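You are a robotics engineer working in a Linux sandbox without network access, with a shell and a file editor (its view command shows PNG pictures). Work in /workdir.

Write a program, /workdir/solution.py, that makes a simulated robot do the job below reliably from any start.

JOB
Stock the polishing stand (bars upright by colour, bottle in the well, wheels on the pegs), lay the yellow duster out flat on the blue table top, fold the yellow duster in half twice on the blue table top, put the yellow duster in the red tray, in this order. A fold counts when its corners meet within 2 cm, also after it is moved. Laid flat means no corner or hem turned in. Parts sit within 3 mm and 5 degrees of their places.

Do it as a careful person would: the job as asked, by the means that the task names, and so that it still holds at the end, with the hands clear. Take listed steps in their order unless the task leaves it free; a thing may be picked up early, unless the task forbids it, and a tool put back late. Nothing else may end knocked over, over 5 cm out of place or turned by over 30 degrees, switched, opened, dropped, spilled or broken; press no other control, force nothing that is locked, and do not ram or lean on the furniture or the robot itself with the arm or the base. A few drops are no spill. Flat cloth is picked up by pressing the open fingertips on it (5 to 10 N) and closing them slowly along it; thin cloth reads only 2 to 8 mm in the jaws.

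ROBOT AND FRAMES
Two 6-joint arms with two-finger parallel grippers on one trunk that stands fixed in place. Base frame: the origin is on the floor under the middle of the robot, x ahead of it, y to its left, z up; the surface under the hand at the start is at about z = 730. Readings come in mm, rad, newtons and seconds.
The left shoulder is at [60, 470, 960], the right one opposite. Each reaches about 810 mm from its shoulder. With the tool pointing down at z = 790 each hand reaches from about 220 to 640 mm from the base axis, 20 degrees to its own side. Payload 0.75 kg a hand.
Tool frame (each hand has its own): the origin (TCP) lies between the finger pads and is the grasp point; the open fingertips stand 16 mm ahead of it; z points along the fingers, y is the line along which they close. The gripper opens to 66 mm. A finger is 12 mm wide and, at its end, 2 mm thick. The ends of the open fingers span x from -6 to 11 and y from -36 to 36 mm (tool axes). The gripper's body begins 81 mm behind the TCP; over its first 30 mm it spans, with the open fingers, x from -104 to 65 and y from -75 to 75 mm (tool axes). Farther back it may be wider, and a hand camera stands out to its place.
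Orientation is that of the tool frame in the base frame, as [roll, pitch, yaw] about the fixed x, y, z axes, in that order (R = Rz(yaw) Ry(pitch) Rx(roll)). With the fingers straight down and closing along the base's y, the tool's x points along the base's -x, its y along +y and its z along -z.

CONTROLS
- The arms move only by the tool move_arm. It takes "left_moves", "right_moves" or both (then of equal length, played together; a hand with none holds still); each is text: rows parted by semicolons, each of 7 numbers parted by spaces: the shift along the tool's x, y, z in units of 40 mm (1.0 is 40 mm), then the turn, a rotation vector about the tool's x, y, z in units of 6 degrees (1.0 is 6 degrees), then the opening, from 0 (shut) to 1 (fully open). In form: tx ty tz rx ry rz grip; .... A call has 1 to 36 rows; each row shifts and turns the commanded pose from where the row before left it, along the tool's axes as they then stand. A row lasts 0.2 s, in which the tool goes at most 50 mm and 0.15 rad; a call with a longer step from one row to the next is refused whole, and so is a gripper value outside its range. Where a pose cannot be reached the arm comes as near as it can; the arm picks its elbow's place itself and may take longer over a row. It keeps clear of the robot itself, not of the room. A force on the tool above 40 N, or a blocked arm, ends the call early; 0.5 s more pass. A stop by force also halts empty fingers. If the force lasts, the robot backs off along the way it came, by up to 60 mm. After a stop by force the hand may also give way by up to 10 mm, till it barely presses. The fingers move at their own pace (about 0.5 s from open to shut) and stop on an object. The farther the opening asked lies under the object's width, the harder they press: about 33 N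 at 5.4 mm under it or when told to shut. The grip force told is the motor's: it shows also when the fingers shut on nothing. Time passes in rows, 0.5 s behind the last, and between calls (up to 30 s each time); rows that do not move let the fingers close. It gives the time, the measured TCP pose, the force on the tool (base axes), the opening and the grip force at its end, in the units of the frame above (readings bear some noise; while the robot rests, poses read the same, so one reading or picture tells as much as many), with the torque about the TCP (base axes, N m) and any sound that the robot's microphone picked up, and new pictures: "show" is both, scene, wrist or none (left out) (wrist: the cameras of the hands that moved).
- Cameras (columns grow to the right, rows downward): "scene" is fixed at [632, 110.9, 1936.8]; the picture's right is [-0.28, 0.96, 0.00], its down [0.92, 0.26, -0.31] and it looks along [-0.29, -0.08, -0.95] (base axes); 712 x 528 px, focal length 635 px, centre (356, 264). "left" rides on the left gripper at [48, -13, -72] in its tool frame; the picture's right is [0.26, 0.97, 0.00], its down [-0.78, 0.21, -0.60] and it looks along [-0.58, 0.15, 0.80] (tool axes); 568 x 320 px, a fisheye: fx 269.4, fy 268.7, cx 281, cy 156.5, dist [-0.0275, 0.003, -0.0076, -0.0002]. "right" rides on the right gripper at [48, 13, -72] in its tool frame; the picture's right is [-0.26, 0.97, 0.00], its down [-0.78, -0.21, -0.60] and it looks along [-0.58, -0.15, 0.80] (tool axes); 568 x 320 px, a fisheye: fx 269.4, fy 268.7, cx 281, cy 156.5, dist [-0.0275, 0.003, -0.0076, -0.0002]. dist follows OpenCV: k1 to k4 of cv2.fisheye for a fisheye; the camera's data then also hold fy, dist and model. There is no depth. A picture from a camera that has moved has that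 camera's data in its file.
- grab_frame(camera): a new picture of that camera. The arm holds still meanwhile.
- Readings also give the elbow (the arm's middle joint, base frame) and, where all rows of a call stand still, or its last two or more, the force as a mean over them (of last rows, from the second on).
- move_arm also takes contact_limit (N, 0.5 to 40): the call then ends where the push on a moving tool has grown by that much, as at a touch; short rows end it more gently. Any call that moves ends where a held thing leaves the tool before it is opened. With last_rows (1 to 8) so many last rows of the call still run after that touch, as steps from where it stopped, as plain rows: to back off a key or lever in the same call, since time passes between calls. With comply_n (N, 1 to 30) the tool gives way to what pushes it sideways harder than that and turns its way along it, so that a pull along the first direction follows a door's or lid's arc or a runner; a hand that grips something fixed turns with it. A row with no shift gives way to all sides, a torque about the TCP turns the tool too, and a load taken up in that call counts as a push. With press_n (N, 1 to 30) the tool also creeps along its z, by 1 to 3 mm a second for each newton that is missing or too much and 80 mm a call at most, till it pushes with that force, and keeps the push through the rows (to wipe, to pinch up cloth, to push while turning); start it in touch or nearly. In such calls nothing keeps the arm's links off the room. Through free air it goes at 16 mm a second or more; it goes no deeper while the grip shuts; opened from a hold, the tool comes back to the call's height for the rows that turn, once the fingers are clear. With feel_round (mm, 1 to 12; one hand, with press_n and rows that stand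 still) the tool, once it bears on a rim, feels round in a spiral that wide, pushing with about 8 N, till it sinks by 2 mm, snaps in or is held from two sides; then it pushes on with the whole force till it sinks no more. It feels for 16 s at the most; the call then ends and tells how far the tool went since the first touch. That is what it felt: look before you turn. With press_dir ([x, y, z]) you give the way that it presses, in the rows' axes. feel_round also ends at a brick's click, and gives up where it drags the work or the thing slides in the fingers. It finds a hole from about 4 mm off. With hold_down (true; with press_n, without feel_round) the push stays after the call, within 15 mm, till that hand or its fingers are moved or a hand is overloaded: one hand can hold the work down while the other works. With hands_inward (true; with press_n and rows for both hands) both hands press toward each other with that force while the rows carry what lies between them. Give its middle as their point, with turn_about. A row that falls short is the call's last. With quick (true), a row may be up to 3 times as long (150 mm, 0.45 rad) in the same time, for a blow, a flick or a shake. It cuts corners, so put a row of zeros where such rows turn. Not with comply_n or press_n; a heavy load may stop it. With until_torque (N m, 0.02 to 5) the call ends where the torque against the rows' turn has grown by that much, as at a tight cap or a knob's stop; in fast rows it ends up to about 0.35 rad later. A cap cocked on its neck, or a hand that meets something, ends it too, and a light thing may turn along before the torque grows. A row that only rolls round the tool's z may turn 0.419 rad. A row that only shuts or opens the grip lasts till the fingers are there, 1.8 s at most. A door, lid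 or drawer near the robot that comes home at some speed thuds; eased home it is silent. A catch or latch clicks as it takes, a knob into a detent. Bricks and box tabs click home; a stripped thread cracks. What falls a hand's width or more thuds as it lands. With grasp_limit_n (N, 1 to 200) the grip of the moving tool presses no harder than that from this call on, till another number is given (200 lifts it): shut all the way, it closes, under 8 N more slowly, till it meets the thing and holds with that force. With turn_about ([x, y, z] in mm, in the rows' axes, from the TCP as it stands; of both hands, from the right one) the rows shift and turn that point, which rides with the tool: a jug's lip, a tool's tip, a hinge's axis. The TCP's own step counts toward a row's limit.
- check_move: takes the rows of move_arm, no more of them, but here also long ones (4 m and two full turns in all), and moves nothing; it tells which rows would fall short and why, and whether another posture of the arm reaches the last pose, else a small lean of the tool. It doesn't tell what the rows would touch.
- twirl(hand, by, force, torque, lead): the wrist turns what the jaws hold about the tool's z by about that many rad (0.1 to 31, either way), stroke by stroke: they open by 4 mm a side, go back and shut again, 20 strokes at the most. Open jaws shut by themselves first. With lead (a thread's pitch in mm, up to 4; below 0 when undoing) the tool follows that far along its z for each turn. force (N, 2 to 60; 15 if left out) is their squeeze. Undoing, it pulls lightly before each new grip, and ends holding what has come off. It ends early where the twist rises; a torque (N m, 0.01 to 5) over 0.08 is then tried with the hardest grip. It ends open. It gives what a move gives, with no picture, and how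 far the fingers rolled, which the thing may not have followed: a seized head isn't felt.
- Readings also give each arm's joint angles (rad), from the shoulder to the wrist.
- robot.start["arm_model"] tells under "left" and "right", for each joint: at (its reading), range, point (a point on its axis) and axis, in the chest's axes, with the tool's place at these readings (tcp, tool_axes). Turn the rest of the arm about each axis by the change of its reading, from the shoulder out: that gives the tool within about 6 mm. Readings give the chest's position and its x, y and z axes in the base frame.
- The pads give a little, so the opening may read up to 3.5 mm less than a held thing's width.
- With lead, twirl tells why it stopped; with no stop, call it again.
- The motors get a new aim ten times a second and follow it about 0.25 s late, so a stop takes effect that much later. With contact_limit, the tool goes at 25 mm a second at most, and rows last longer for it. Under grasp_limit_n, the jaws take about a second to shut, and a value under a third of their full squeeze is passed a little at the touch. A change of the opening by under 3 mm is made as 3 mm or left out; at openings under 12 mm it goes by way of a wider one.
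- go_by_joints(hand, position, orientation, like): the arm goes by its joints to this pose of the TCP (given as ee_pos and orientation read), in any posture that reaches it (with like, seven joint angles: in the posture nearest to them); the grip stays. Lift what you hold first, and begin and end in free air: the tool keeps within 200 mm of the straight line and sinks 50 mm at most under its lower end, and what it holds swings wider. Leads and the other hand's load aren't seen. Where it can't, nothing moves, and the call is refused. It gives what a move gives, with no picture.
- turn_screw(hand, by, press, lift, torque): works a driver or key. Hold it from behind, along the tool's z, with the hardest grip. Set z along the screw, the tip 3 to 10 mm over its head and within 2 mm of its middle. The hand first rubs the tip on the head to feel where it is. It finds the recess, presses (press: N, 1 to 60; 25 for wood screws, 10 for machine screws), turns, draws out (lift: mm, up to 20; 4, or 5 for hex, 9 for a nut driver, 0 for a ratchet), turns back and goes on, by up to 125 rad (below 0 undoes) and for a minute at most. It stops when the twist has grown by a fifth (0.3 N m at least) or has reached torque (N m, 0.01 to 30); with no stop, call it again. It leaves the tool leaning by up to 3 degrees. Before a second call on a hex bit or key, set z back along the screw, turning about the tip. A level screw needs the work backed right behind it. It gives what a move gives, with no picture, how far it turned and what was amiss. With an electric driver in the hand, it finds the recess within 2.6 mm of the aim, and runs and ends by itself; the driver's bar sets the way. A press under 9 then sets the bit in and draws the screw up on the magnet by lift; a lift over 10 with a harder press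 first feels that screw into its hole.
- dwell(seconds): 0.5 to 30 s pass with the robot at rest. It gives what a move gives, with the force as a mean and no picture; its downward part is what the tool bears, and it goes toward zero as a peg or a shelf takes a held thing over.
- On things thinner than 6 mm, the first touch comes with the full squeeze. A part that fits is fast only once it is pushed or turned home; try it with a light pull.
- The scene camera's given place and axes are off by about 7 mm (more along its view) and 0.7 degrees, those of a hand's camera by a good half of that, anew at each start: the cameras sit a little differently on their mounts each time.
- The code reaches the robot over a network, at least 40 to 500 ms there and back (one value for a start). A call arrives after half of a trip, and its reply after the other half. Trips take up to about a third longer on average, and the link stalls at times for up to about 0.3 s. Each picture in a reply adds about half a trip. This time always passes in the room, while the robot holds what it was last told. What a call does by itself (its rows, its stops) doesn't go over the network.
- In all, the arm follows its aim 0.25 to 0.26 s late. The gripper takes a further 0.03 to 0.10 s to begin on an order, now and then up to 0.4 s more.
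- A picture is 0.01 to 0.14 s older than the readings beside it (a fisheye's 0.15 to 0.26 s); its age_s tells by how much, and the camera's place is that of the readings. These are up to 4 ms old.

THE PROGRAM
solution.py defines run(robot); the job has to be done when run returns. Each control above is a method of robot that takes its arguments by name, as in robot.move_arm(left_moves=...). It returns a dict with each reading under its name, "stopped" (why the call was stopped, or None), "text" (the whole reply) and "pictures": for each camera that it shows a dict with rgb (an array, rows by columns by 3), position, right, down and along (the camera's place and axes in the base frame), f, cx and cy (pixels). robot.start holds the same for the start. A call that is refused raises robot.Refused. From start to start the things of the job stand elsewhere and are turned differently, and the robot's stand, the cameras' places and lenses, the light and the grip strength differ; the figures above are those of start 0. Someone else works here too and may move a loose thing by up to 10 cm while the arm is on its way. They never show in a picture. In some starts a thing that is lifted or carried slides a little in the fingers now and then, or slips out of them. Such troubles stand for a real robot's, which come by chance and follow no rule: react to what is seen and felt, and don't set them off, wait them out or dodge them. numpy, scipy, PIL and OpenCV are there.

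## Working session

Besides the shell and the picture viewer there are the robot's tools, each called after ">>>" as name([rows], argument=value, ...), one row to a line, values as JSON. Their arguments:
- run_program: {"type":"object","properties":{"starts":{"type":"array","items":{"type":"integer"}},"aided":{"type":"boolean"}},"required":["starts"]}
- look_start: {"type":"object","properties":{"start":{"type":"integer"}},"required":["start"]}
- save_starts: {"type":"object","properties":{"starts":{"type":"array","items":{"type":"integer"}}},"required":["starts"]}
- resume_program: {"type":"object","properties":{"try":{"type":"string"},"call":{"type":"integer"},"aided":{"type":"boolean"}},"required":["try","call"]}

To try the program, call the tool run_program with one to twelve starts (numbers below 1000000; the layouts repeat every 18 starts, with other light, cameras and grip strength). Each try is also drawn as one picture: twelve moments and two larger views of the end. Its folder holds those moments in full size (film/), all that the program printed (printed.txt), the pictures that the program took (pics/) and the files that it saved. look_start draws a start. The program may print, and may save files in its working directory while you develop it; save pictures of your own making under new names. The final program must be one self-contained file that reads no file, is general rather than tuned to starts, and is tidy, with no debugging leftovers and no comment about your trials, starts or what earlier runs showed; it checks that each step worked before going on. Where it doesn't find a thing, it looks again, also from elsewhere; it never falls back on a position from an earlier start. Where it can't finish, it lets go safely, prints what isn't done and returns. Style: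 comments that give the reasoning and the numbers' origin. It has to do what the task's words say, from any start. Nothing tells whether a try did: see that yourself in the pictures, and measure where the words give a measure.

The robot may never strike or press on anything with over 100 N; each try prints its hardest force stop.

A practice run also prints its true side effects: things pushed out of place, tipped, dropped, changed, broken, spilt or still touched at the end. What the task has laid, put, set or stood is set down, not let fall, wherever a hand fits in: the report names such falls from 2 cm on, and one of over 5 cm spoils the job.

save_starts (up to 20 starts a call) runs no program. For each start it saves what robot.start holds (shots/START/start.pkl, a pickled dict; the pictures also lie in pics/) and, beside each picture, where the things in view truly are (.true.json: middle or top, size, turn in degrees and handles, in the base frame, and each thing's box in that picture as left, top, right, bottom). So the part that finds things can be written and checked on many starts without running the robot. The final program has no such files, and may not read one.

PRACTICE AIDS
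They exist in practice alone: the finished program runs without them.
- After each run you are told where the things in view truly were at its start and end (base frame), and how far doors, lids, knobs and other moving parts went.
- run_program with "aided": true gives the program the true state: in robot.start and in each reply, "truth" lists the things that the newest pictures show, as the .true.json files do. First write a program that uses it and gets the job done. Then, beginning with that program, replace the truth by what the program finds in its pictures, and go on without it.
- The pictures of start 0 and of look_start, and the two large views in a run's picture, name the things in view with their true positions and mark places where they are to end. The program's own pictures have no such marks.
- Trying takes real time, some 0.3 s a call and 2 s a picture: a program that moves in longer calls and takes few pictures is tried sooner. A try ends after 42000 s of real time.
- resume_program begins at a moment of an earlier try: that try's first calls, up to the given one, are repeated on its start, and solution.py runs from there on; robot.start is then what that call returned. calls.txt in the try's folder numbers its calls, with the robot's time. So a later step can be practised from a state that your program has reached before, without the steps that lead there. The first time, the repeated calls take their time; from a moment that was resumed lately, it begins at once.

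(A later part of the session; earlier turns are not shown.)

```bash
cd /workdir && cat sim/q1.py; cat dev/t82.py; cat dev/resume.txt; grep -n "def \|^class " src/45_room.py src/30_world.py src/50_stock.py
```

```text
"""touchdown of one hanging half with a set corner"""
from cl import *
import itertools
def trial(rows,kind,angle,mu,c=17,lag=0.27):
    s=Sim(c=c,yld=85,mut=mu,muc=mu,tray=(2000,2000)); h=292/12; ij=np.array(np.divmod(np.arange(NV),N)).T; u=ij[:,0]-6
    x0,z0=rows[0]; X=np.c_[x0+np.sign(u)*1.3,(ij[:,1]-6)*h,z0+22-np.abs(u)*h]; s.setX(X)
    H=ij[s.H[:,:2]]; mid=(H[:,:,0]==6).all(1); s.th[mid]=-3.0; s.rest[mid]=-1.6
    d=np.abs(H-(0,12))
    if kind<3: s.rest[(d.sum(2)==kind).all(1)]=np.radians(angle)
    else: s.rest[(d[:,:,0]==1).all(1)&(d[:,:,1].max(1)<=2)]=np.radians(angle)
    held=np.flatnonzero((np.abs(u)<=1)&((ij[:,1]<=1)|(ij[:,1]>=11))); P=np.array([x0,0,z0],float); off=X[held]-P
    def go(goal,T,air=None):
        nonlocal P
        was=go.aim; go.aim=goal; m=int(T/0.04)
        for j in range(m):
            v=(was+(j+1)/m*(goal-was)-P)*lag/50
            for i in range(50):
                s.step(); P=P+v; s.x[held]=P+off; s.v[held]=v
    go.aim=P.copy(); s.P['air']=12; go(P.copy(),0.6); s.P['air']=.5
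    for x,z in rows[1:]: go(np.array([x,0,z],float),0.2)
    go(go.aim,0.6); C=s.corners(); return int(C[3,0]),int(C[2,0]),int(C[0,0]),int(C[1,0])
def pace(st,speed):
    st=np.array(st,float); L=np.r_[0,np.cumsum(np.linalg.norm(np.diff(st,axis=0),axis=1))]; m=np.linspace(0,L[-1],int(L[-1]/speed)+2)[1:]
    return list(np.array([np.interp(m,L,a) for a in st.T]).T)
tail=[(57,71),(25,43),(3,26),(0,26)]
V=dict(slow=[(187,150)]+pace([(187,150),(175,129),(127,109),(91,91)]+tail,20),
 mid=[(187,145)]+pace([(187,145),(127,109),(91,91)]+tail,45),
 q1=[(187,145),(112,109),(70,79)]+pace([(70,79)]+tail[1:],25),
 q2=[(187,145),(85,88)]+pace([(85,88)]+tail,30),
 q3=[(100,150),(190,145),(190,145),(100,95)]+pace([(100,95)]+tail,30),
 q4=[(100,150),(190,145),(120,100)]+pace([(120,100)]+tail,30),
 q5=[(70,150),(130,145),(190,145),(150,100)]+pace([(150,100),(100,90)]+tail,30))
if __name__=='__main__':
  for name in sys.argv[1:]:
    t=time.time(); print(name,[trial(V[name],k,a,mu)[0] for mu in (.5,.9) for k,a in ((1,85),(2,85),(3,85),(3,0))],round(time.time()-t),flush=True)
from dry import *
import dry,sys
lib.cloth_truth=lib.report=lambda *a:None
if len(sys.argv)<2: lib.note=lambda *a: print('    ',*a) if 'TIGHT' in a[0] else None
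def put(c,m2,angle,scale=(1,1)):
    c=copy.copy(c); m,a,sz=c.frame(); c.outline=((c.outline-m)@np.c_[a,left_of(a)]*scale)@rot_z(angle)[:2,:2].T+m2; c.middle=np.array(m2,float); return c
flat=cloth_in(load('/workdir/runs/101_start41/v223.pkl')); strip=cloth_in(load('/workdir/runs/135_start64/v273.pkl'))
seen=set()
for run in list(range(48,58))+[61,62]:
    cks=sorted(glob.glob('/workdir/runs/109_start%d/ck*.pkl'%run)); w=restore(cks[1]); key=tuple(np.round((w.table.p[:2]-(43,30))/50))
    if key in seen: continue
    seen.add(key); out=[]
    w.look=lambda *a: types.SimpleNamespace(number=0)
    def stats(tag):
        cols=w.obstacles(); s=tag
        for arm in w.arms:
            P=[p for l in w.log for p in l.get(arm,[])]
            if P: s+=' %s(%.2f %d %d)'%(arm.name[0],min(arm.room(p) for p in P),min(cols.clearance(p(hand_points(8))) for p in P),min(p(HAND_BODY)[:,2].min() for p in P)-730)
        out.append(s); w.park(); w.log=[]
    try:
        w.fold_first(put(flat,w.bed,0)); end=(w.log[-2][w.left][-1](PINCH)+w.log[-2][w.right][-1](PINCH))[:2]/2; stats('f1')
        w.swivel(put(strip,end+(53,0),0)); mid=(w.log[-3][w.left][-1](PINCH)+w.log[-3][w.right][-1](PINCH))[:2]/2; stats('sw')
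        w.fold_second(put(strip,mid,-np.pi/2)); stats('f2')
        w.face_tray(put(strip,(SPINE_X+50,mid[1]),0,(1,.5))); g=w.log[-2][w.left][-1](PINCH)[:2]; stats("pl"); w.even_out(put(strip,g,0,(1,.5))); stats("ev")
        w.into_tray(put(strip,(g[0],w.lane[1]-143),0,(1,.5))); stats("tray")
    except Lost: print('LOST',traceback.format_exc()[-400:])
    print(w.table.p[:2].round(),' | '.join(out))
109_start54/ck236.pkl
109_start54/ck252.pkl
109_start49/ck246.pkl
109_start49/ck262.pkl
124_start58/ck254.pkl
124_start64/ck271.pkl
124_start65/ck262.pkl
124_start69/ck274.pkl
124_start66/ck291.pkl
124_start60/ck310.pkl
124_start64/ck255.pkl
129_start64/ck272.pkl
142_start89/ck359.pkl
src/45_room.py:7:def spaced(*ranges):
src/45_room.py:18:def hand_points(width):
src/45_room.py:25:class Columns:
src/45_room.py:28:    def __init__(self, columns):
src/45_room.py:33:    def clearance(self, points):
src/45_room.py:41:class Pilot(Finder):
src/45_room.py:44:    def obstacles(self, but=None):
src/45_room.py:65:    def fly(self, arm, goal, load=np.zeros((0, 3)), opening=None, but=None):
src/30_world.py:14:def stand_edges():
src/30_world.py:29:def table_edges():
src/30_world.py:37:def fingertip_edges(width):
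src/30_world.py:51:def finger_bodies(width):
src/30_world.py:58:def box_points(x0, x1, y0, y1, z0, z1):
src/30_world.py:62:def arm_bodies(arm):
src/30_world.py:70:class World(Mover):
src/30_world.py:83:    def __init__(self, robot):
src/30_world.py:93:    def mount(self, arm, errors=None):
src/30_world.py:98:    def camera_pose(self, arm, read_q, errors):
src/30_world.py:103:    def thing_pose(self, name, errors=None):
src/30_world.py:107:    def stand(self):
src/30_world.py:111:    def table(self):
src/30_world.py:114:    def look(self, arm=None):
src/30_world.py:135:    def over_table(self, points, margin=0.0):
src/30_world.py:141:    def seen_from(self, view, thing, errors=None):
src/30_world.py:148:    def adjust(self, scale=0.6):
src/30_world.py:154:        def residuals(x):
src/30_world.py:167:    def sight_stand(self, view, search):
src/30_world.py:190:    def sight_fingers(self, views):
src/30_world.py:206:    def sight_table(self, view, reach):
src/30_world.py:210:    def park(self, *arms):
src/30_world.py:221:    def blue_middle(self, view):
src/30_world.py:230:    def find_table_and_stand(self, view):
src/30_world.py:232:        def best_of(edges, trials, blur):
src/30_world.py:257:    def viewpoint(self, arm, target, yaw, lean, lowest=150.0):
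src/30_world.py:268:    def calibrate(self):
src/50_stock.py:10:class Grip:
src/50_stock.py:13:    def __init__(self, kind, heading, lean):
src/50_stock.py:34:def hovering(tool, height):
src/50_stock.py:40:class Seat:
src/50_stock.py:43:    def __init__(self, colour, pose, rim=0.0):
src/50_stock.py:47:class Stocker(Pilot):
src/50_stock.py:49:    def tag_colours(self):
src/50_stock.py:54:    def seats(self):
src/50_stock.py:56:        def seat(colour, xy, top):
src/50_stock.py:59:        def far_first(seats):
src/50_stock.py:65:    def merit(self, arm, tool, opening, underside, columns):
src/50_stock.py:80:    def holds(self, part, pose, spare, least, among=None):
src/50_stock.py:91:    def free_spots(self, part):
src/50_stock.py:101:    def plan(self, part, seat):
src/50_stock.py:103:        def carry(picks, puts, goal):
src/50_stock.py:131:    def inspect(self, spot):
src/50_stock.py:142:    def search(self, colour, closely):
src/50_stock.py:144:        def found():
src/50_stock.py:159:    def pick(self, arm, part, grip, tool):
src/50_stock.py:191:    def held_pose(self, view, part, held):
src/50_stock.py:202:        def slid(start):
src/50_stock.py:205:        def spread(mm, degrees):
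src/50_stock.py:227:    def stand_shift(self, view, hidden):
src/50_stock.py:239:    def lower(self, arm, tool, rim):
src/50_stock.py:241:        def over():
src/50_stock.py:244:        def aside():
src/50_stock.py:266:    def refuge(self, arm, part, held):
src/50_stock.py:276:    def put(self, arm, part, grip, tool, seat):
src/50_stock.py:321:    def fill(self, seat):
src/50_stock.py:339:    def empty_seats(self):
src/50_stock.py:342:    def check_stand(self):
src/50_stock.py:354:    def stock(self):
```

```bash
cd /workdir && cp src/80_fold.py dev/old_80_fold_142.py && python3 - <<'E'
import re
s=open('src/80_fold.py').read()
a=s.index('K = dict('); b=s.index('    def fold_first')
s=s[:a]+'''K = dict(span=44, inset=10, insetF=15, la=34, lb=6, tension=0, comb=30, combz=12, off=0, eh=75, spy=False, t1=4, way=-1, far=450)  # dbg


class Folder(Spreader):
    lead = -X                           # the way in which the second fold is laid

    def lay_double(self, apart, end, way, leans=None):
        """Lift the duster by the middle line that both hands hold, so that the halves hang down evenly and no
        corner is bent in the jaws. Then draw it along `way` onto the table, with the hems trailing."""
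        here = (tips(self.left) + tips(self.right)) / 2
        start, *lay = (at(end - step * way, height) for step, height in DOUBLE_LAY)
        # While the hands pressed, their aims crept under the table top; so the first call ends too low.
        self.carry_both([at(here, 40), at(here, 80)], apart, 15, leans=leans)
        self.carry_both([at(here, 152), start], apart, 15, fling=lay, leans=leans)
        if K["spy"]: peek(self, "down")  # dbg
        # The rear fingers stay while the jaws open, and then stroke down what stood in them.
        widths = np.array([13.0, 35.0, 56.0])
        self.play({arm: [arm.pose.moved(np.r_[width / 2 * way, 0]) for width in widths] for arm in self.arms}, dict.fromkeys(self.arms, widths))
        self.play({arm: through([arm.pose, *(arm.pose.moved(at(tips(arm)[:2] + K["comb"] * way, height) - tips(arm))
                                             for height in (K["combz"], 70))], 10) for arm in self.arms})

'''+s[b:]
s=s.replace('''        self.lay_double(apart, SPINE_SPAN, np.array([SPINE_X, self.bed[1]]))
        self.let_go(*self.arms)
''','''        self.lay_double(apart, np.array([SPINE_X, self.bed[1]]), -X)
''')
a=s.index('        if K["spy"]: peek(self, "held")'); b=s.index('    def scoop')
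s=s[:a]+'''        self.lead = K["way"] * X
        end = SPINE_X if self.lead[0] < 0 else K["far"]
        self.lay_double(norm(left - right) + K["tension"], np.array([end, middle[1]]), self.lead, leans)

'''+s[b:]
s=s.replace('''-93 * DEG - angle_of(cloth.frame()[1])''','''93 * DEG * self.lead[0] - angle_of(cloth.frame()[1])''')
s=s.replace('''SCOOP = 19.0 ''','''# How far before their end, and how high, the fingertips are in each row as they lay the doubled duster. As in
# `flinging`, a swing back throws the hems out behind just as they touch down, so that no corner turns under.
DOUBLE_LAY = [(100, 150), (190, 145), (120, 100), (94, 88), (68, 76), (45, 60), (23, 42), (3, 26), (0, 25)]
SCOOP = 19.0 ''')
open('src/80_fold.py','w').write(s)
E
./b.sh main_k5; cd dev; cat dry.py | head -50; sed -i 's/^seen=set()/seen=set(); import os; lib.K.update(eval(os.environ.get("KK","{}")))/' t82.py; sed -i 's/w.face_tray(put(strip,(SPINE_X+50,mid\[1\]),0,(1,.5)))/w.face_tray(put(strip,(SPINE_X+50 if w.lead[0]<0 else lib.K["far"]-50,mid[1]),0,(1,.5)))/; s/end=(w.log\[-2\]\[w.left\]\[-1\](PINCH)+w.log\[-2\]\[w.right\]\[-1\](PINCH))\[:2\]\/2/end=np.array([SPINE_X,w.bed[1]])/' t82.py; time python3 t82.py; KK='dict(way=1)' python3 t82.py
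```

```text
"""dry run helpers: restore a checkpoint with a fake robot that follows paths exactly"""
from off import *
import types
def restore(path):
    w=Folder.__new__(Folder); w.left=Arm.__new__(Arm); w.right=Arm.__new__(Arm); w.arms=(w.left,w.right); w.sightings=[]
    class U(pickle.Unpickler):
        def persistent_load(s,i): return Pose(i[1],i[2]) if i[0]=='Pose' else getattr(w,i[1]) if i[0]=='Arm' else Part(i[1],Pose(i[2],i[3])) if i[0]=='Part' else None
    d=U(open(path,'rb')).load(); w.__dict__.update(d['w'])
    for k,v in d['arms'].items(): getattr(w,k).__dict__.update(v)
    w.truth=d['truth']; w.log=[]
    def play(paths,openings=None,pressing=False,**o):
        for arm,path in paths.items():
            qs=np.array([arm.q]+[arm.solve(p) for p in path]); jump=np.abs(np.diff(qs,axis=0)).max()
            if jump>0.5: print('   JUMP',arm.name,jump.round(2))
            arm.read_q=arm.solve(path[-1])-arm.offset
            if openings and arm in openings: arm.width=arm.opening=max(2.5,np.atleast_1d(openings[arm])[-1])
        w.log.append(paths)
    def still(openings,rows=1,**o):
        for arm,v in openings.items(): arm.width=arm.opening=max(2.5,np.atleast_1d(v)[-1])
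    w.play=play; w.hold_still=still; w.press=lambda arm,f,way: play({arm:[arm.pose.raised(-9)]})
    return w
def note(*a):
    if a[0] not in ('pressed','pinched') or (a[0]=='pressed' and VERB): print('  ',*[('%.2f'%x if isinstance(x,float) else x) for x in a])
VERB=False
lib.note=note
import traceback; lib.traceback=traceback
[387.  33.] f1 l(0.42 7 77) r(0.21 7 72) | sw l(0.14 6 76) r(0.13 5 52) | f2 l(0.35 6 79) r(0.11 6 25) | pl l(0.08 36 80) | ev l(0.28 0 22) | tray l(0.30 0 24)
[437. 129.] f1 l(0.27 7 77) r(0.05 7 77) | sw l(0.25 59 76) r(0.10 27 45) | f2 l(0.25 6 79) r(0.09 6 25) | pl l(0.26 66 80) | ev l(0.40 2 22) | tray l(0.46 2 24)
[489. 177.] f1 l(0.21 7 77) r(0.06 4 52) | sw l(0.23 59 76) r(0.10 27 45) | f2 l(0.25 6 79) r(0.09 6 25) | pl l(0.31 60 80) | ev l(0.41 7 22) | tray l(0.46 5 24)
[441.  32.] f1 l(0.42 7 76) r(0.33 7 76) | sw l(0.10 54 76) r(0.13 29 52) | f2 l(0.35 6 79) r(0.11 6 25) | pl l(0.05 48 62) | ev l(0.27 1 22) | tray l(0.41 1 24)
[444.  81.] f1 l(0.34 7 77) r(0.14 7 76) | sw l(0.23 59 76) r(0.08 31 52) | f2 l(0.27 6 79) r(0.12 6 25) | pl l(0.09 67 80) | ev l(0.34 1 22) | tray l(0.44 2 24)
[493. 228.] f1 l(0.15 7 77) r(0.05 -3 21) | sw l(0.17 53 76) r(0.11 19 25) | f2 l(0.25 6 79) r(0.09 6 25) | pl l(0.41 62 80) | ev l(0.45 7 22) | tray l(0.41 5 24)
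[486.  80.] f1 l(0.35 7 77) r(0.15 7 77) | sw l(0.23 59 76) r(0.09 31 52) | f2 l(0.27 6 79) r(0.13 6 25) | pl l(0.02 72 80) | ev l(0.30 5 22) | tray l(0.43 5 24)
[387.  33.] f1 l(0.42 7 77) r(0.21 7 72) | sw l(0.14 6 76) r(0.13 5 52) | f2 l(0.24 9 79) r(0.00 13 25) | pl l(0.06 64 80) | ev l(0.28 0 22) | tray l(0.30 0 24)
[437. 129.] f1 l(0.27 7 77) r(0.05 7 77) | sw l(0.25 59 76) r(0.10 27 45) | f2 l(0.34 60 79) r(-0.27 24 25) | pl l(0.24 62 80) | ev l(0.40 2 22) | tray l(0.46 2 24)
[489. 177.] f1 l(0.21 7 77) r(0.06 4 52) | sw l(0.23 59 76) r(0.10 27 45) | f2 l(0.34 78 79) r(-0.27 -6 25) | pl l(0.31 64 80) | ev l(0.41 7 22) | tray l(0.46 5 24)
[441.  32.] f1 l(0.42 7 76) r(0.33 7 76) | sw l(0.10 54 76) r(0.13 29 52) | f2 l(0.24 62 79) r(0.00 56 25) | pl l(0.05 49 41) | ev l(0.27 1 22) | tray l(0.41 1 24)
[444.  81.] f1 l(0.34 7 77) r(0.14 7 76) | sw l(0.23 59 76) r(0.08 31 52) | f2 l(0.32 62 79) r(-0.27 58 25) | pl l(0.07 63 80) | ev l(0.34 1 22) | tray l(0.44 2 24)
[493. 228.] f1 l(0.15 7 77) r(0.05 -3 21) | sw l(0.17 53 76) r(0.11 19 25) | f2 l(0.34 81 79) r(-0.27 -3 25) | pl l(0.41 60 80) | ev l(0.45 7 22) | tray l(0.41 5 24)
[486.  80.] f1 l(0.35 7 77) r(0.15 7 77) | sw l(0.23 59 76) r(0.09 31 52) | f2 l(0.32 60 79) r(-0.27 60 25) | pl l(0.10 76 69) | ev l(0.30 5 22) | tray l(0.43 5 24)
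real	0m20.649s
user	0m20.576s
sys	0m0.124s
```

```bash
cd /workdir/dev && cat > t85.py <<'E'
from dry import *
w=restore('/workdir/runs/142_start89/ck359.pkl')
print(w.lane,w.bed,w.farthest)
for y in (40,60,79):
  for lean in (34,40,46):
    print(y,lean,[(x,round(w.right.room(tips_at(at((x,y),12),np.pi/2,lean*DEG)),2)) for x in (400,415,430,445,460,475)], round(tips_at(at((400,y),12),np.pi/2,lean*DEG)(HAND_BODY)[:,2].min()-730))
E
python3 t85.py; cat t83.py
```

```text
(np.float64(47.48931897643658), np.float64(417.568847107809)) [418.7 227.5] 686.748407765019
40 34 [(400, np.float64(0.25)), (415, np.float64(0.22)), (430, np.float64(0.18)), (445, np.float64(0.14)), (460, np.float64(0.1)), (475, np.float64(0.05))] 37
40 40 [(400, np.float64(0.26)), (415, np.float64(0.23)), (430, np.float64(0.2)), (445, np.float64(0.16)), (460, np.float64(0.12)), (475, np.float64(0.08))] 27
40 46 [(400, np.float64(0.26)), (415, np.float64(0.23)), (430, np.float64(0.2)), (445, np.float64(0.17)), (460, np.float64(0.13)), (475, np.float64(0.09))] 16
60 34 [(400, np.float64(0.2)), (415, np.float64(0.17)), (430, np.float64(0.13)), (445, np.float64(0.09)), (460, np.float64(0.04)), (475, np.float64(-0.02))] 37
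60 40 [(400, np.float64(0.21)), (415, np.float64(0.18)), (430, np.float64(0.15)), (445, np.float64(0.11)), (460, np.float64(0.07)), (475, np.float64(0.02))] 27
60 46 [(400, np.float64(0.22)), (415, np.float64(0.19)), (430, np.float64(0.16)), (445, np.float64(0.12)), (460, np.float64(0.08)), (475, np.float64(0.04))] 16
79 34 [(400, np.float64(0.15)), (415, np.float64(0.11)), (430, np.float64(0.07)), (445, np.float64(0.02)), (460, np.float64(-0.04)), (475, np.float64(-0.13))] 37
79 40 [(400, np.float64(0.17)), (415, np.float64(0.13)), (430, np.float64(0.1)), (445, np.float64(0.06)), (460, np.float64(0.01)), (475, np.float64(-0.06))] 27
79 46 [(400, np.float64(0.18)), (415, np.float64(0.14)), (430, np.float64(0.11)), (445, np.float64(0.07)), (460, np.float64(0.03)), (475, np.float64(-0.02))] 16
"""flat states and first folds: rhombus, offsets top-bottom"""
import re,sys,glob,numpy as np
np.set_printoptions(precision=0,suppress=True,linewidth=200)
n=np.linalg.norm; R=[]
for run in sys.argv[1:]:
  for f in sorted(glob.glob('/workdir/runs/%s_*/out.txt'%run)):
    L=open(f).read().split('\n'); cnt=0
    for i,l in enumerate(L):
        if 'DOING' in l: cnt+=1
        if 'SPREAD? CLOTH' in l: c=np.array(eval(re.search(r'\[\[.*\]\]',l).group(0)),float)
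        if l.endswith('FLAT'):
            g=[x for x in L[i:i+30] if '= fold_across' in x or '= fold_first' in x][:1]
            if not g: continue
            s=np.array(eval(re.search(r'\[\[.*?\]\]',g[0]).group(0)),float)
            m=c.mean(0); o=sorted(range(4),key=lambda k:(c[k,0]>m[0],c[k,1]>m[1]))  # NR NL FR FL
            dR,dL=s[o[2]]-s[o[0]],s[o[3]]-s[o[1]]
            if n(dR)>100: continue
            par=o[2]%2
            print(run,f.split('/')[3][-2:],'%3d'%cnt,'FR',par,'z',c[o,2],'d',np.array([n(c[0]-c[2]),n(c[1]-c[3])]),'s%.0f'%n(c-np.roll(c,1,0),axis=1).mean(),'R',dR,'L',dL)
            R.append([int(run),par,*dR,*dL])
R=np.array(R)
for run in set(R[:,0]):
    for p in (0,1):
        k=(R[:,0]==run)&(R[:,1]==p); print(run,p,k.sum(),np.median(R[k,2:],0))
```

```bash
cd /workdir/dev && cat > t86.py <<'E'
"""seen diagonals against true ones in flat states"""
from off import *
import re,sys
for run in sys.argv[1:]:
  for f in sorted(glob.glob('/workdir/runs/%s_*/out.txt'%run)):
    L=open(f).read().split('\n')
    for i,l in enumerate(L):
        if 'SPREAD? CLOTH' in l: c=np.array(eval(re.search(r'\[\[.*\]\]',l).group(0)),float)
        if l.endswith('FLAT'):
            n=int(l[1:].split()[0])
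            try: cl=cloth_in(load(f.replace('out.txt','v%03d.pkl'%n)))
            except Exception as e: continue
            q=cl.quad(); o=[np.argmin(norm(q-p[:2])) for p in c]; q=q[o]; t=np.array([cl.nearest(p) for p in q])
            d=lambda p:np.round([norm(p[0,:2]-p[2,:2]),norm(p[1,:2]-p[3,:2])]).astype(int)
            print(run,f.split('/')[3][-2:],n,'true',d(c),'quad',d(q),'tips',d(t),'z',c[:,2].astype(int),'short',cl.shortfalls()[o].round().astype(int))
E
python3 t86.py 142 124 | tail -45
```

```text
142 72 529 true [407 392] quad [403 406] tips [397 389] z [ 2 15  4  1] short [ 5 13  1  4]
142 73 420 true [415 401] quad [412 403] tips [408 396] z [1 5 5 1] short [1 5 2 2]
142 73 512 true [407 395] quad [404 407] tips [394 394] z [ 3  5  3 22] short [2 5 9 8]
142 74 398 true [408 391] quad [410 406] tips [402 392] z [ 3  3  1 21] short [6 6 2 7]
142 74 604 true [408 372] quad [408 401] tips [402 380] z [ 5  1  1 14] short [ 2  8  5 13]
142 75 428 true [411 398] quad [412 406] tips [405 397] z [10  1  6 15] short [5 7 3 2]
142 77 276 true [411 404] quad [416 408] tips [406 402] z [ 4 13  3  1] short [3 4 7 2]
142 78 571 true [409 378] quad [411 384] tips [402 377] z [6 1 1 1] short [2 7 7 1]
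142 80 459 true [410 398] quad [419 409] tips [408 391] z [4 1 8 2] short [ 3 11  9  8]
142 84 478 true [411 396] quad [411 399] tips [405 392] z [3 1 1 4] short [4 8 3 1]
142 89 333 true [414 390] quad [420 406] tips [408 386] z [ 2 17  1  1] short [ 8 10  4 10]
142 89 359 true [414 388] quad [421 397] tips [410 384] z [ 1 18  2  2] short [ 6 11  5  2]
142 97 310 true [416 408] quad [418 418] tips [412 404] z [ 1 15  1  1] short [2 6 4 9]
142 97 445 true [406 394] quad [414 404] tips [401 394] z [1 9 1 1] short [9 4 4 6]
142 97 619 true [404 383] quad [405 398] tips [398 379] z [ 5 16  1  1] short [ 4  6  5 13]
124 58 238 true [409 411] quad [409 416] tips [405 405] z [10  1  1  2] short [1 8 4 4]
124 58 373 true [410 400] quad [408 410] tips [405 393] z [4 1 3 1] short [6 9 3 8]
124 58 656 true [408 383] quad [413 401] tips [400 381] z [12 18  1  1] short [ 7 10  8 10]
124 58 931 true [412 393] quad [416 406] tips [403 388] z [ 2 15  1  6] short [ 6  8  7 10]
124 59 359 true [397 403] quad [402 405] tips [389 397] z [3 1 4 1] short [7 5 7 3]
124 59 661 true [409 387] quad [411 407] tips [403 389] z [ 6  4  7 16] short [4 9 5 9]
124 59 797 true [379 390] quad [396 401] tips [385 390] z [ 1  6  3 14] short [6 5 5 6]
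124 60 294 true [407 391] quad [412 406] tips [400 390] z [ 1 11  1  5] short [7 9 6 7]
124 63 252 true [413 394] quad [413 410] tips [407 392] z [ 2 22  1  1] short [ 3 11  3  7]
124 63 558 true [406 393] quad [416 409] tips [402 396] z [21 23 12  1] short [10 10  5  3]
124 63 879 true [400 383] quad [411 403] tips [399 383] z [19 23 12  1] short [ 8 13  4  7]
124 64 255 true [411 405] quad [411 410] tips [405 404] z [ 1 14  1  1] short [5 3 3 4]
124 64 668 true [407 380] quad [417 401] tips [407 383] z [10  1  9 13] short [ 5  9  5 11]
124 64 857 true [410 378] quad [410 394] tips [404 378] z [ 6 23  1  1] short [ 0 11  7  6]
124 65 246 true [410 407] quad [411 410] tips [406 402] z [5 7 3 1] short [4 1 2 8]
124 65 804 true [403 366] quad [409 402] tips [399 381] z [ 9 24  1  1] short [ 5 13  6  9]
124 65 896 true [404 377] quad [409 402] tips [398 383] z [2 1 8 6] short [ 8 12  3  7]
124 66 275 true [383 406] quad [403 404] tips [390 399] z [1 1 1 1] short [ 4  5 10  1]
124 66 441 true [409 396] quad [412 402] tips [403 391] z [6 7 3 5] short [1 7 9 4]
124 66 552 true [403 392] quad [404 403] tips [397 392] z [ 9  1  6 16] short [3 7 6 4]
124 67 397 true [407 394] quad [409 411] tips [399 394] z [1 1 1 2] short [ 4 11  6  6]
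124 68 632 true [408 355] quad [408 390] tips [399 375] z [ 6  1  1 10] short [5 7 5 9]
124 68 904 true [413 371] quad [409 396] tips [403 376] z [5 1 1 1] short [ 4 11  3 10]
124 69 258 true [408 392] quad [408 395] tips [401 388] z [2 1 1 1] short [3 7 3 1]
124 69 639 true [408 389] quad [413 405] tips [404 388] z [ 5 16  1 15] short [3 9 8 9]
124 71 440 true [408 402] quad [411 408] tips [404 398] z [10  1  1  2] short [1 7 6 4]
124 71 581 true [409 383] quad [411 387] tips [404 380] z [10  2  1  1] short [2 6 5 2]
124 79 399 true [410 396] quad [414 405] tips [406 394] z [ 1  2  1 12] short [3 4 5 6]
124 79 664 true [402 388] quad [412 398] tips [402 387] z [ 1 12 14  1] short [ 3  2  8 11]
124 79 908 true [400 398] quad [409 410] tips [397 395] z [ 1 16 11  1] short [ 9  5  5 10]
```

```bash
cd /workdir && python3 - <<'E'
s=open('src/80_fold.py').read()
a=s.index('        widths = np.array([13.0, 35.0, 56.0])'); b=s.index('    def fold_first')
s=s[:a]+'''        widths = np.array([13.0, 32.0, 50.0])
        self.play({arm: [arm.pose.moved(np.r_[width / 2 * way, 0]) for width in widths] for arm in self.arms}, dict.fromkeys(self.arms, widths))
        self.play({arm: through([arm.pose, *(levelled(arm.pose, at(tips(arm)[:2] + K["comb"] * way, height)) for height in (K["combz"], 70))], 10)
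                   for arm in self.arms})

'''+s[b:]
s=s.replace('''def upper_finger(''','''def levelled(pose, point):
    """A hand that leans as at this pose, but with its jaws level and its fingertips at a point."""
    heading, _, back = Rotation.from_matrix(pose.R @ DOWN).as_euler("ZXY")
    return tips_at(point, heading, -back)


def upper_finger(''').replace('far=450','far=400').replace('comb=30','comb=28')
open('src/80_fold.py','w').write(s)
s=open('dev/folds.py').read()
s=s[:s.index('def tc(')]+s[s.rindex('def tc('):s.index('def decurl')]+'''
def tug(w, c, k, pull=14, force=3):
    q = c.quad(); arm = w.left
    for end in q[[k, k - 2]]:
        out = unit(end - q.mean(0)); spots = [at(end + (s - 45) * out, 0) for s in np.linspace(0, pull, 5)]
        path = max(([tips_at(spot, bearing(arm, spot), lean * DEG) for spot in spots] for lean in (0, 8, -8, 16, -16, 24, -24, 32, 40)), key=lambda path: min(0.06, *map(arm.room, path)))
        w.touch(arm, path[0], 0, force)
        w.play({arm: [pose.moved(arm.pose.p + arm.slack - path[0].p) for pose in path[1:]]}, pressing=True)
        w.go(arm, arm.pose.raised(30), speed=6); w.let_go(arm); tc(w, 'tugged')
def chain(w, c, **k):
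    K.update(k, spy=True); w.fold_first(c); c = rel(w, 'f1'); w.swivel(c); c = rel(w, 'turned'); w.fold_second(c); c = rel(w, 'f2')
    w.face_tray(c); c = rel(w, 'faced'); w.into_tray(c); c = rel(w, 'tray')
'''
open('dev/folds.py','w').write(s)
E
./b.sh main_k5; cd dev; python3 t82.py | cut -d'|' -f1,3 | sed -n '3p;6p'; KK='dict(way=1)' python3 t82.py | cut -d'|' -f3,4; cd ..; echo "tc(w,'0'); tug(w,c,0,20); c=rel(w,'s'); stretch(w,c,0); c=rel(w,'s'); chain(w,c,way=1)" > dev/queue.txt
```

```text
[489. 177.] f1 l(0.22 12 77) r(0.06 12 52) | f2 l(0.26 11 79) r(0.09 12 25) 
[493. 228.] f1 l(0.16 12 77) r(0.05 12 21) | f2 l(0.26 11 79) r(0.09 12 25) 
 f2 l(0.32 44 79) r(0.18 41 25) | pl l(0.06 64 80) 
 f2 l(0.42 44 79) r(-0.00 26 25) | pl l(0.24 63 80) 
 f2 l(0.42 44 79) r(-0.01 11 25) | pl l(0.31 66 80) 
   JUMP left 5.65
 f2 l(0.32 44 79) r(0.18 42 25) | pl l(-1.03 32 25) 
 f2 l(0.40 44 79) r(0.04 42 25) | pl l(0.07 63 80) 
 f2 l(0.42 44 79) r(-0.00 13 25) | pl l(0.40 65 80) 
 f2 l(0.40 44 79) r(0.04 42 25) | pl l(0.10 70 69) 
```

>>> resume_program(try="142_start89", call=359, aided=true)

```text
start 89: the program ran to its end; ended at 1211 s after 110 calls; force stops 0; side effects: none; picture: runs/145_start89/film.png
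truly, at the start (base frame, mm): compound bar middle [407.0, -51.0, 766.0], turned -80.0 degrees; compound bar middle [421.0, -119.0, 766.0], turned -76.0 degrees; compound bar middle [377.0, 6.0, 766.0], turned -104.0 degrees; felt wheel middle [392.0, 130.0, 739.0], turned 67.0 degrees; felt wheel middle [311.0, -42.0, 739.0], turned -116.0 degrees; felt wheel middle [343.0, -187.0, 739.0], turned 129.0 degrees; polish bottle middle [435.0, -208.0, 770.0], turned -18.0 degrees; yellow duster middle [508.0, 230.0, 747.0], its own corners [[535.0, 212.0, 731.0], [530.0, 92.0, 731.0], [436.0, 222.0, 767.0], [556.0, 347.0, 731.0]], 30% lying open; blue table top top [492.0, 230.0, 730.0], turned 90.0 degrees; red tray top [450.0, 525.0, 734.0], turned 90.0 degrees; red tray middle [450.0, 525.0, 742.0], turned -90.0 degrees
truly, at the end (base frame, mm): compound bar middle [561.0, 9.0, 774.0], turned -90.0 degrees; compound bar middle [562.0, -51.0, 774.0], turned -90.0 degrees; compound bar middle [562.0, -112.0, 774.0], turned -89.0 degrees; felt wheel middle [500.0, -79.0, 747.0], turned 28.0 degrees; felt wheel middle [500.0, 4.0, 747.0], turned -77.0 degrees; felt wheel middle [500.0, -164.0, 747.0], turned 98.0 degrees; polish bottle middle [561.0, -180.0, 778.0], turned -14.0 degrees; yellow duster middle [447.0, 527.0, 740.0], its own corners [[464.0, 444.0, 742.0], [525.0, 470.0, 735.0], [532.0, 472.0, 735.0], [440.0, 446.0, 739.0]], 28% lying open; blue table top top [492.0, 230.0, 730.0], turned 90.0 degrees; red tray top [450.0, 525.0, 734.0], turned 90.0 degrees; brown spares box left back ear middle [322.0, -645.0, 731.0], turned to 0.0 degrees (shut 90.0, open 0.0); brown spares box left lid wing middle [332.0, -535.0, 731.0], turned to 0.0 degrees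 (shut 90.0, open 0.0); brown spares box left side middle [322.0, -757.0, 731.0], turned to 0.0 degrees (shut 90.0, open 0.0); brown spares box back wall middle [428.0, -645.0, 731.0], turned to -0.0 degrees (shut 90.0, open 0.0); brown spares box lid middle [428.0, -538.0, 731.0], turned to 0.0 degrees (shut 90.0, open 0.0); brown spares box middle [428.0, -757.0, 731.0], turned 0.0 degrees
truly, parts that move: brown spares box left back ear turns from 90 (shut) to 0 (open) degrees: 0 at the start, 0 to 0 on the way, 0 at the end; brown spares box left lid wing turns from 90 (shut) to 0 (open) degrees: 0 at the start, 0 to 0 on the way, 0 at the end; brown spares box left side turns from 90 (shut) to 0 (open) degrees: 0 at the start, 0 to 0 on the way, 0 at the end; brown spares box back wall turns from 90 (shut) to 0 (open) degrees: -0 at the start, -0 to -0 on the way, -0 at the end; brown spares box lid turns from 90 (shut) to 0 (open) degrees: 0 at the start, 0 to 0 on the way, 0 at the end
```

```bash
cd /workdir && dev/o.sh
```

```text
07:11
runs/145_start89
[359 JOB tc(w,'0'); tug(w,c,0,20); c=rel(w,'s'); stretch(w,c,0); c=rel(w,'s'); chain(w,c,way=1)
[361 0 TC [[269,370,1],[547,360,18],[563,78,2],[278,80,2]] top 18 d [414. 389.]
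[370 tugged TC [[276,377,1],[559,367,19],[569,79,1],[277,84,2]] top 19 d [418. 400.]
[379 tugged TC [[268,367,1],[550,357,19],[560,70,1],[267,73,2]] top 19 d [417. 401.]
[381 = s [[-150,152,1],[132,144,19],[144,-143,1],[-149,-142,2]] top 19 GAP [] [294. 295.] short 12 fill 0.997 0 None
[381 stretch 6.06 0.20
[385 stretch 6.06 -0.26
[391 taut TC [[267,369,1],[550,357,19],[560,70,1],[267,73,2]] top 19 d [419. 401.]
[395 stretched TC [[268,368,1],[550,357,19],[560,70,1],[267,73,2]] top 19 d [417. 401.]
[398 = s [[-150,153,1],[132,144,19],[144,-143,1],[-149,-142,2]] top 19 GAP [] [295. 295.] short 11 fill 0.997 0 None
[407 pinched both 2.20 2.00
[411 down [[380,381,1],[427,372,20],[444,85,1],[393,87,1]] top 42.00
[416 = f1 [[9,153,1],[57,143,20],[67,-144,1],[16,-142,1]] top 20 GAP [(52,49),(51,51)] [149. 298.] short 15 fill 0.988 1 None
[416 swivel 0.11 19.35
[420 swivel 0.17 54.82
[424 gaps 38.56 124.97
[425 swivelled [(array([516.4,139. ,  2.7]),array([-7.8, 6.7,15.5])),(array([312.9,139.7,  5. ]),array([-3. ,-7.8, 7. ]))]
[431 = turned [[148,-4,1],[139,-54,19],[-146,-64,1],[-141,-18,1]] top 19 GAP [(53,50),(46,46)] [297. 143.] short 13 fill 0.994 4 None
[440 pinched both 4.30 2.30
[440 apart 119.14 108.42
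[444 down [[336,133,1],[340,79,9],[274,66,1],[258,155,1]] top 36.00
[449 = f2 [[-7,1,1],[-5,-52,9],[-65,-64,1],[-80,27,2]] top 39 GAP [109 109] [153. 150.] short 17 fill 0.973 2 None
[449 SLIDE 91.00 [345.4 136.2] [420.  152.5] 0.00
[457 = faced [[2,-3,1],[54,1,9],[71,-57,1],[-21,-77,2]] top 41 GAP [108 107] [149. 157.] short 32 fill 0.965 -1 None
[457 scoop 0.48 0.44 75.66
[464 held 2.50
[469 = tray [[3,-86,12],[65,-64,5],[73,-63,5],[-21,-83,9]] top 32 GAP [96 96] [146. 159.] short 45 fill 1.000 4 None
```

```bash
cd /workdir; grep -E "^ *4(0[6-9]|1[0-2])\b" runs/145_start89/calls.txt | cut -c1-330
```

```text
406 1031.9 s move_arm
407 1036.7 s move_arm
408 1039.3 s move_arm
409 1042.6 s move_arm
410 1045.1 s move_arm
411 1045.5 s grab_frame
412 1047.2 s move_arm
```

```bash
cd /workdir/sim && sed -e 's/for x,z in rows\[1:\]: go(np.array(\[x,0,z\],float),0.2)/for x,y,z in rows[1:]: go(np.array([x,y,z],float),0.2)/' -e 's/x0,z0=rows\[0\]/x0,_,z0=rows[0]/' q1.py | sed '/^tail=/,$d' > q2.py && cat >> q2.py <<'E'
def lay(run,side,low=104,speed=25): return [(run,0,130)]+pace([(run,0,130),(85,-side,low),(55,-side,78),(25,-side,48),(3,-side,26),(0,-side,26)],speed)
V=dict(a=lay(190,0),b=lay(190,70),c=lay(165,70),d=lay(190,70,96),e=lay(190,130))
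if __name__=='__main__':
  for name in sys.argv[1:]:
    t=time.time(); print(name,[trial(V[name],k,a,mu)[0] for mu in (.5,.9) for k,a in ((1,85),(1,60),(2,85),(3,85))],round(time.time()-t),flush=True)
E
(OMP_NUM_THREADS=1 python3 q2.py a c e & OMP_NUM_THREADS=1 python3 q2.py b d; wait)
```

```text
a [88, 110, 63, 111, 113, 112, 113, 113] 14
b [87, 111, 63, 110, 111, 112, 110, 112] 15
d [87, 111, 62, 110, 111, 112, 110, 111] 13
c [87, 111, 63, 110, 111, 112, 110, 111] 14
e [87, 111, 62, 110, 111, 112, 110, 112] 16
```

```bash
cd /workdir && python3 - <<'E'
s=open('src/80_fold.py').read()
a=s.index('# How far before their end'); b=s.index('SCOOP = 19')
s=s[:a]+'''# How far before their end, and how high, the fingertips go as they lay the doubled duster. The hems touch down on a
# shallow ramp, so that the table sweeps curled corners open. Then comes the arc that keeps a dragging chain just taut.
DOUBLE_LAY = [(88, 104), (56, 77), (25, 47), (3, 26), (0, 25)]
'''+s[b:]
a=s.index('        start, *lay ='); b=s.index('        if K["spy"]: peek(self, "down")')
s=s[:a]+'''        start = end - (192 if way[0] < 0 else 165) * way
        # While the hands pressed, their aims crept under the table top; so the first call ends too low.
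        self.carry_both([at(here, 40), at(here, 80)], apart, 15, leans=leans)
        self.carry_both([at(here, 150), at(start, 150), at(start, 131)], apart, 15, leans=leans)
        if K["spy"]: peek(self, "hung")  # dbg
        self.carry_both([at(end - step * way, height) for step, height in DOUBLE_LAY], apart, 22, leans=leans)
'''+s[b:]
open('src/80_fold.py','w').write(s)
E
./b.sh main_k5; echo "tug(w,c,0,20); c=rel(w,'s'); chain(w,c,way=1)
tug(w,c,0,20); c=rel(w,'s'); chain(w,c,way=-1)" > dev/queue.txt
```

```text
(no output)
```

>>> resume_program(try="142_start89", call=359, aided=true)

```text
start 89: the program ran to its end; ended at 1176 s after 92 calls; force stops 0; side effects: none; picture: runs/146_start89/film.png
truly, at the start (base frame, mm): compound bar middle [407.0, -51.0, 766.0], turned -80.0 degrees; compound bar middle [421.0, -119.0, 766.0], turned -76.0 degrees; compound bar middle [377.0, 6.0, 766.0], turned -104.0 degrees; felt wheel middle [392.0, 130.0, 739.0], turned 67.0 degrees; felt wheel middle [311.0, -42.0, 739.0], turned -116.0 degrees; felt wheel middle [343.0, -187.0, 739.0], turned 129.0 degrees; polish bottle middle [435.0, -208.0, 770.0], turned -18.0 degrees; yellow duster middle [508.0, 230.0, 747.0], its own corners [[535.0, 212.0, 731.0], [530.0, 92.0, 731.0], [436.0, 222.0, 767.0], [556.0, 347.0, 731.0]], 30% lying open; blue table top top [492.0, 230.0, 730.0], turned 90.0 degrees; red tray top [450.0, 525.0, 734.0], turned 90.0 degrees; red tray middle [450.0, 525.0, 742.0], turned -90.0 degrees
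truly, at the end (base frame, mm): compound bar middle [561.0, 9.0, 774.0], turned -90.0 degrees; compound bar middle [562.0, -51.0, 774.0], turned -90.0 degrees; compound bar middle [562.0, -112.0, 774.0], turned -89.0 degrees; felt wheel middle [500.0, -79.0, 747.0], turned 28.0 degrees; felt wheel middle [500.0, 4.0, 747.0], turned -77.0 degrees; felt wheel middle [500.0, -164.0, 747.0], turned 98.0 degrees; polish bottle middle [561.0, -180.0, 778.0], turned -14.0 degrees; yellow duster middle [447.0, 509.0, 739.0], its own corners [[460.0, 414.0, 766.0], [521.0, 446.0, 735.0], [537.0, 457.0, 735.0], [457.0, 431.0, 775.0]], 31% lying open; blue table top top [492.0, 230.0, 730.0], turned 90.0 degrees; red tray top [450.0, 525.0, 734.0], turned 90.0 degrees; brown spares box left back ear middle [322.0, -645.0, 731.0], turned to 0.0 degrees (shut 90.0, open 0.0); brown spares box left lid wing middle [332.0, -535.0, 731.0], turned to 0.0 degrees (shut 90.0, open 0.0); brown spares box left side middle [322.0, -757.0, 731.0], turned to 0.0 degrees (shut 90.0, open 0.0); brown spares box back wall middle [428.0, -645.0, 731.0], turned to -0.0 degrees (shut 90.0, open 0.0); brown spares box lid middle [428.0, -538.0, 731.0], turned to 0.0 degrees (shut 90.0, open 0.0); brown spares box middle [428.0, -757.0, 731.0], turned 0.0 degrees
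truly, parts that move: brown spares box left back ear turns from 90 (shut) to 0 (open) degrees: 0 at the start, 0 to 0 on the way, 0 at the end; brown spares box left lid wing turns from 90 (shut) to 0 (open) degrees: 0 at the start, 0 to 0 on the way, 0 at the end; brown spares box left side turns from 90 (shut) to 0 (open) degrees: 0 at the start, 0 to 0 on the way, 0 at the end; brown spares box back wall turns from 90 (shut) to 0 (open) degrees: -0 at the start, -0 to -0 on the way, -0 at the end; brown spares box lid turns from 90 (shut) to 0 (open) degrees: 0 at the start, 0 to 0 on the way, 0 at the end
```

```bash
cd /workdir && dev/o.sh | grep -v -E 'swivel|gaps|scoop|SLIDE'
```

```text
07:20
runs/146_start89
[359 JOB tug(w,c,0,20); c=rel(w,'s'); chain(w,c,way=1)
[369 tugged TC [[275,376,1],[558,371,19],[572,83,1],[279,84,2]] top 19 d [417. 401.]
[378 tugged TC [[267,366,1],[549,363,19],[567,76,1],[274,71,2]] top 19 d [417. 401.]
[380 = s [[-150,152,1],[132,144,19],[144,-143,1],[-149,-143,2]] top 19 GAP [] [295. 295.] short 11 fill 0.997 1 None
[389 pinched both 2.20 2.00
[392 hung [[506,376,1],[528,369,6],[523,81,2],[507,88,1]] top 140.00
[394 down [[437,382,2],[431,373,21],[448,85,6],[436,86,1]] top 44.00
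[399 = f1 [[63,153,2],[57,143,21],[69,-145,6],[62,-142,1]] top 21 GAP [(22,12),(9,8)] [149. 299.] short 6 fill 0.992 0 None
[414 = turned [[148,-60,2],[138,-54,21],[-148,-66,7],[-144,-60,1]] top 21 GAP [(22,11),(9,7)] [299. 143.] short 10 fill 0.997 3 None
[423 pinched both 3.40 3.80
[423 apart 118.45 108.33
[426 hung [[210,125,-33],[251,91,1],[209,52,22],[192,131,-24]] top 150.00
[428 down [[232,121,-3],[294,79,1],[288,47,1],[233,123,15]] top 34.00
[433 = f2 [[-108,-2,-3],[-51,-51,1],[-60,-81,1],[-106,-1,16]] top 26 GAP [93 92] [167. 169.] short 86 fill 0.930 6 None
[441 = faced [[6,-104,1],[53,-47,1],[83,-56,1],[4,-102,16]] top 27 GAP [93 92] [172. 165.] short 84 fill 0.931 3 None
[446 held 2.00
[451 = tray [[8,-97,36],[69,-66,5],[85,-55,5],[5,-80,45]] top 45 GAP [93 88] [170. 168.] short 60 fill 0.915 0 None
```

```bash
cd /workdir && for d in runs/139* runs/14[012]_start*; do grep -E 'PARAMS|JOB|pinched both|= swivel|= fold_second|= f2|hung' $d/out.txt | sed -E 's/ [0-9]+s [0-9]+w\]//; s/, /,/g; s/CLOTH //; s/ open.*//; s/ fill.*//' | awk -v d=${d#runs/} '/PARAMS|JOB/{p=$3" "$4" "$5} /pinched both/{pb=$4" "$5} /hung/{h=$3} /= fold_second|= f2/{print d,p,"|",pb,"| hung",h,"|",$4,$7,$8,$9}'; done
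```

```text
139_start64 f2(w,c,spy=True)   | 6.00 4.20 | hung [[482,52,6],[488,55,8],[502,48,10],[481,53,13]] | [[69,-64,1],[73,-68,2],[75,-69,4],[51,-70,1]] GAP [24 24]
140_start64 f2(w,c,spy=True)   | 3.90 4.80 | hung [[488,50,8],[493,53,13],[512,45,14],[488,49,16]] | [[73,-66,1],[76,-68,2],[75,-69,5],[57,-70,3]] GAP [19 19]
141_start64 f2(w,c,spy=True,span=58,low=30,off=2)   | 9.00 10.20 | hung [[427,107,1],[515,111,1],[516,66,8],[489,47,18]] | [[30,-12,1],[100,-6,1],[79,-49,3],[52,-76,12]] GAP [86 85]
142_start72 44 2 -3 | 4.60 4.30 | hung [[529,50,3],[481,59,5],[502,63,1],[526,72,4]] | [[74,-73,1],[49,-55,1],[79,-59,1],[66,-45,9]] GAP [31 30]
142_start72 44 0 -3 | 3.60 5.60 | hung [[540,37,39],[476,91,2],[505,59,1],[531,61,23]] | [[59,-83,15],[59,-33,1],[75,-65,1],[57,-54,12]] GAP [52 50]
142_start73 50 2 -3 | 3.60 10.90 | hung [[447,29,2],[419,64,1],[445,6,14],[486,6,22]] | [[83,-51,2],[26,-24,1],[-4,-64,1],[35,-64,1]] GAP [89 89]
142_start73 44 2 -3 | 3.40 3.90 | hung [[518,-10,24],[477,11,11],[480,4,4],[494,23,17]] | [[63,-76,10],[56,-55,1],[69,-61,1],[66,-42,1]] GAP [35 34]
142_start74 44 2 -3 | 4.00 4.00 | hung [[527,89,2],[531,77,16],[494,84,6],[514,100,21]] | [[76,-65,6],[65,-75,9],[59,-67,4],[56,-42,6]] GAP [34 34]
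142_start74 50 2 2 | 3.20 9.00 | hung [[466,77,9],[444,116,4],[476,97,1],[532,73,43]] | [[39,-59,1],[33,-11,1],[46,-52,14],[59,-68,13]] GAP [63 62]
142_start77 44 2 -3 | 5.10 4.40 | hung [[517,12,4],[478,20,11],[488,9,4],[514,19,4]] | [[70,-78,9],[61,-70,1],[76,-71,1],[75,-65,4]] GAP [16 16]
142_start84 50 0 -3 | 3.40 3.90 | hung [[487,12,1],[489,10,23],[511,8,6],[500,16,1]] | [[78,-58,1],[46,-66,18],[79,-68,11],[83,-58,3]] GAP [41 38]
142_start89 50 2 2 | 4.10 9.00 | hung [[500,159,1],[521,68,28],[487,72,8],[411,196,1]] | [[111,30,5],[53,-81,20],[54,-84,1],[14,42,1]] GAP [(19,3),(97,97)] [171.
142_start97 50 0 -3 | 5.90 4.00 | hung [[512,43,10],[475,56,15],[490,57,2],[509,63,4]] | [[71,-76,10],[61,-71,1],[80,-57,1],[81,-60,7]] GAP [24 24]
142_start97 50 0 -3 | 2.60 4.30 | hung [[509,58,1],[520,51,25],[480,62,4],[480,72,6]] | [[74,-63,13],[59,-73,25],[44,-58,1],[52,-50,1]] GAP [34 30]
142_start97 50 2 -3 | 5.00 3.30 | hung [[476,77,1],[499,53,28],[527,51,24],[493,76,16]] | [[87,-47,1],[53,-73,1],[56,-81,9],[52,-44,7]] GAP [47 46]
```

```bash
cd /workdir && cat >> dev/folds.py <<'E'
def feel(w, c, spots=((-18,-18),(6,6),(12,12),(18,18),(26,26),(40,40),(60,60),(40,6),(40,12),(40,20),(6,40),(12,40),(20,40),(40,40),(-18,-18))):
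    m, ahead, size = c.frame(); u, v = -w.lead[0] * ahead, -left_of(ahead); corner = m + size[0] / 2 * u + size[1] / 2 * v
    arm = w.left; heading = angle_of(u - v); heading = bearing(arm, corner) + wrap(heading - bearing(arm, corner), np.pi)
    P = lambda s, z: tips_at(at(corner - s[0] * u - s[1] * v, z), heading)
    w.fly(arm, P(spots[0], 70), opening=0); w.go(arm, P(spots[0], 30)); out = []; last = spots[0]
    for s in spots:
        w.play({arm: [P(last, 15), P(last, 32), P(s, 32), P(s, 32), P(s, 16), P(s, 6), P(s, 0), P(s, -4), P(s, -4)]}, pressing=True); last = s
        out.append('%s %.1f' % (str(s).replace(' ', ''), tips(arm)[2] - 730))
    w.go(arm, P(last, 80)); note('FEEL', *out)
def chain(w, c, **k):
    K.update(k, spy=True); w.fold_first(c); c = rel(w, 'f1'); w.swivel(c); c = rel(w, 'turned'); w.fold_second(c); c = rel(w, 'f2')
    feel(w, c); c = rel(w, 'felt')
    w.face_tray(c); c = rel(w, 'faced'); w.into_tray(c); c = rel(w, 'tray')
E
./b.sh main_k5; echo "tug(w,c,0,20); c=rel(w,'s'); chain(w,c,way=-1,insetF=21)" > dev/queue.txt
```

```text
(no output)
```

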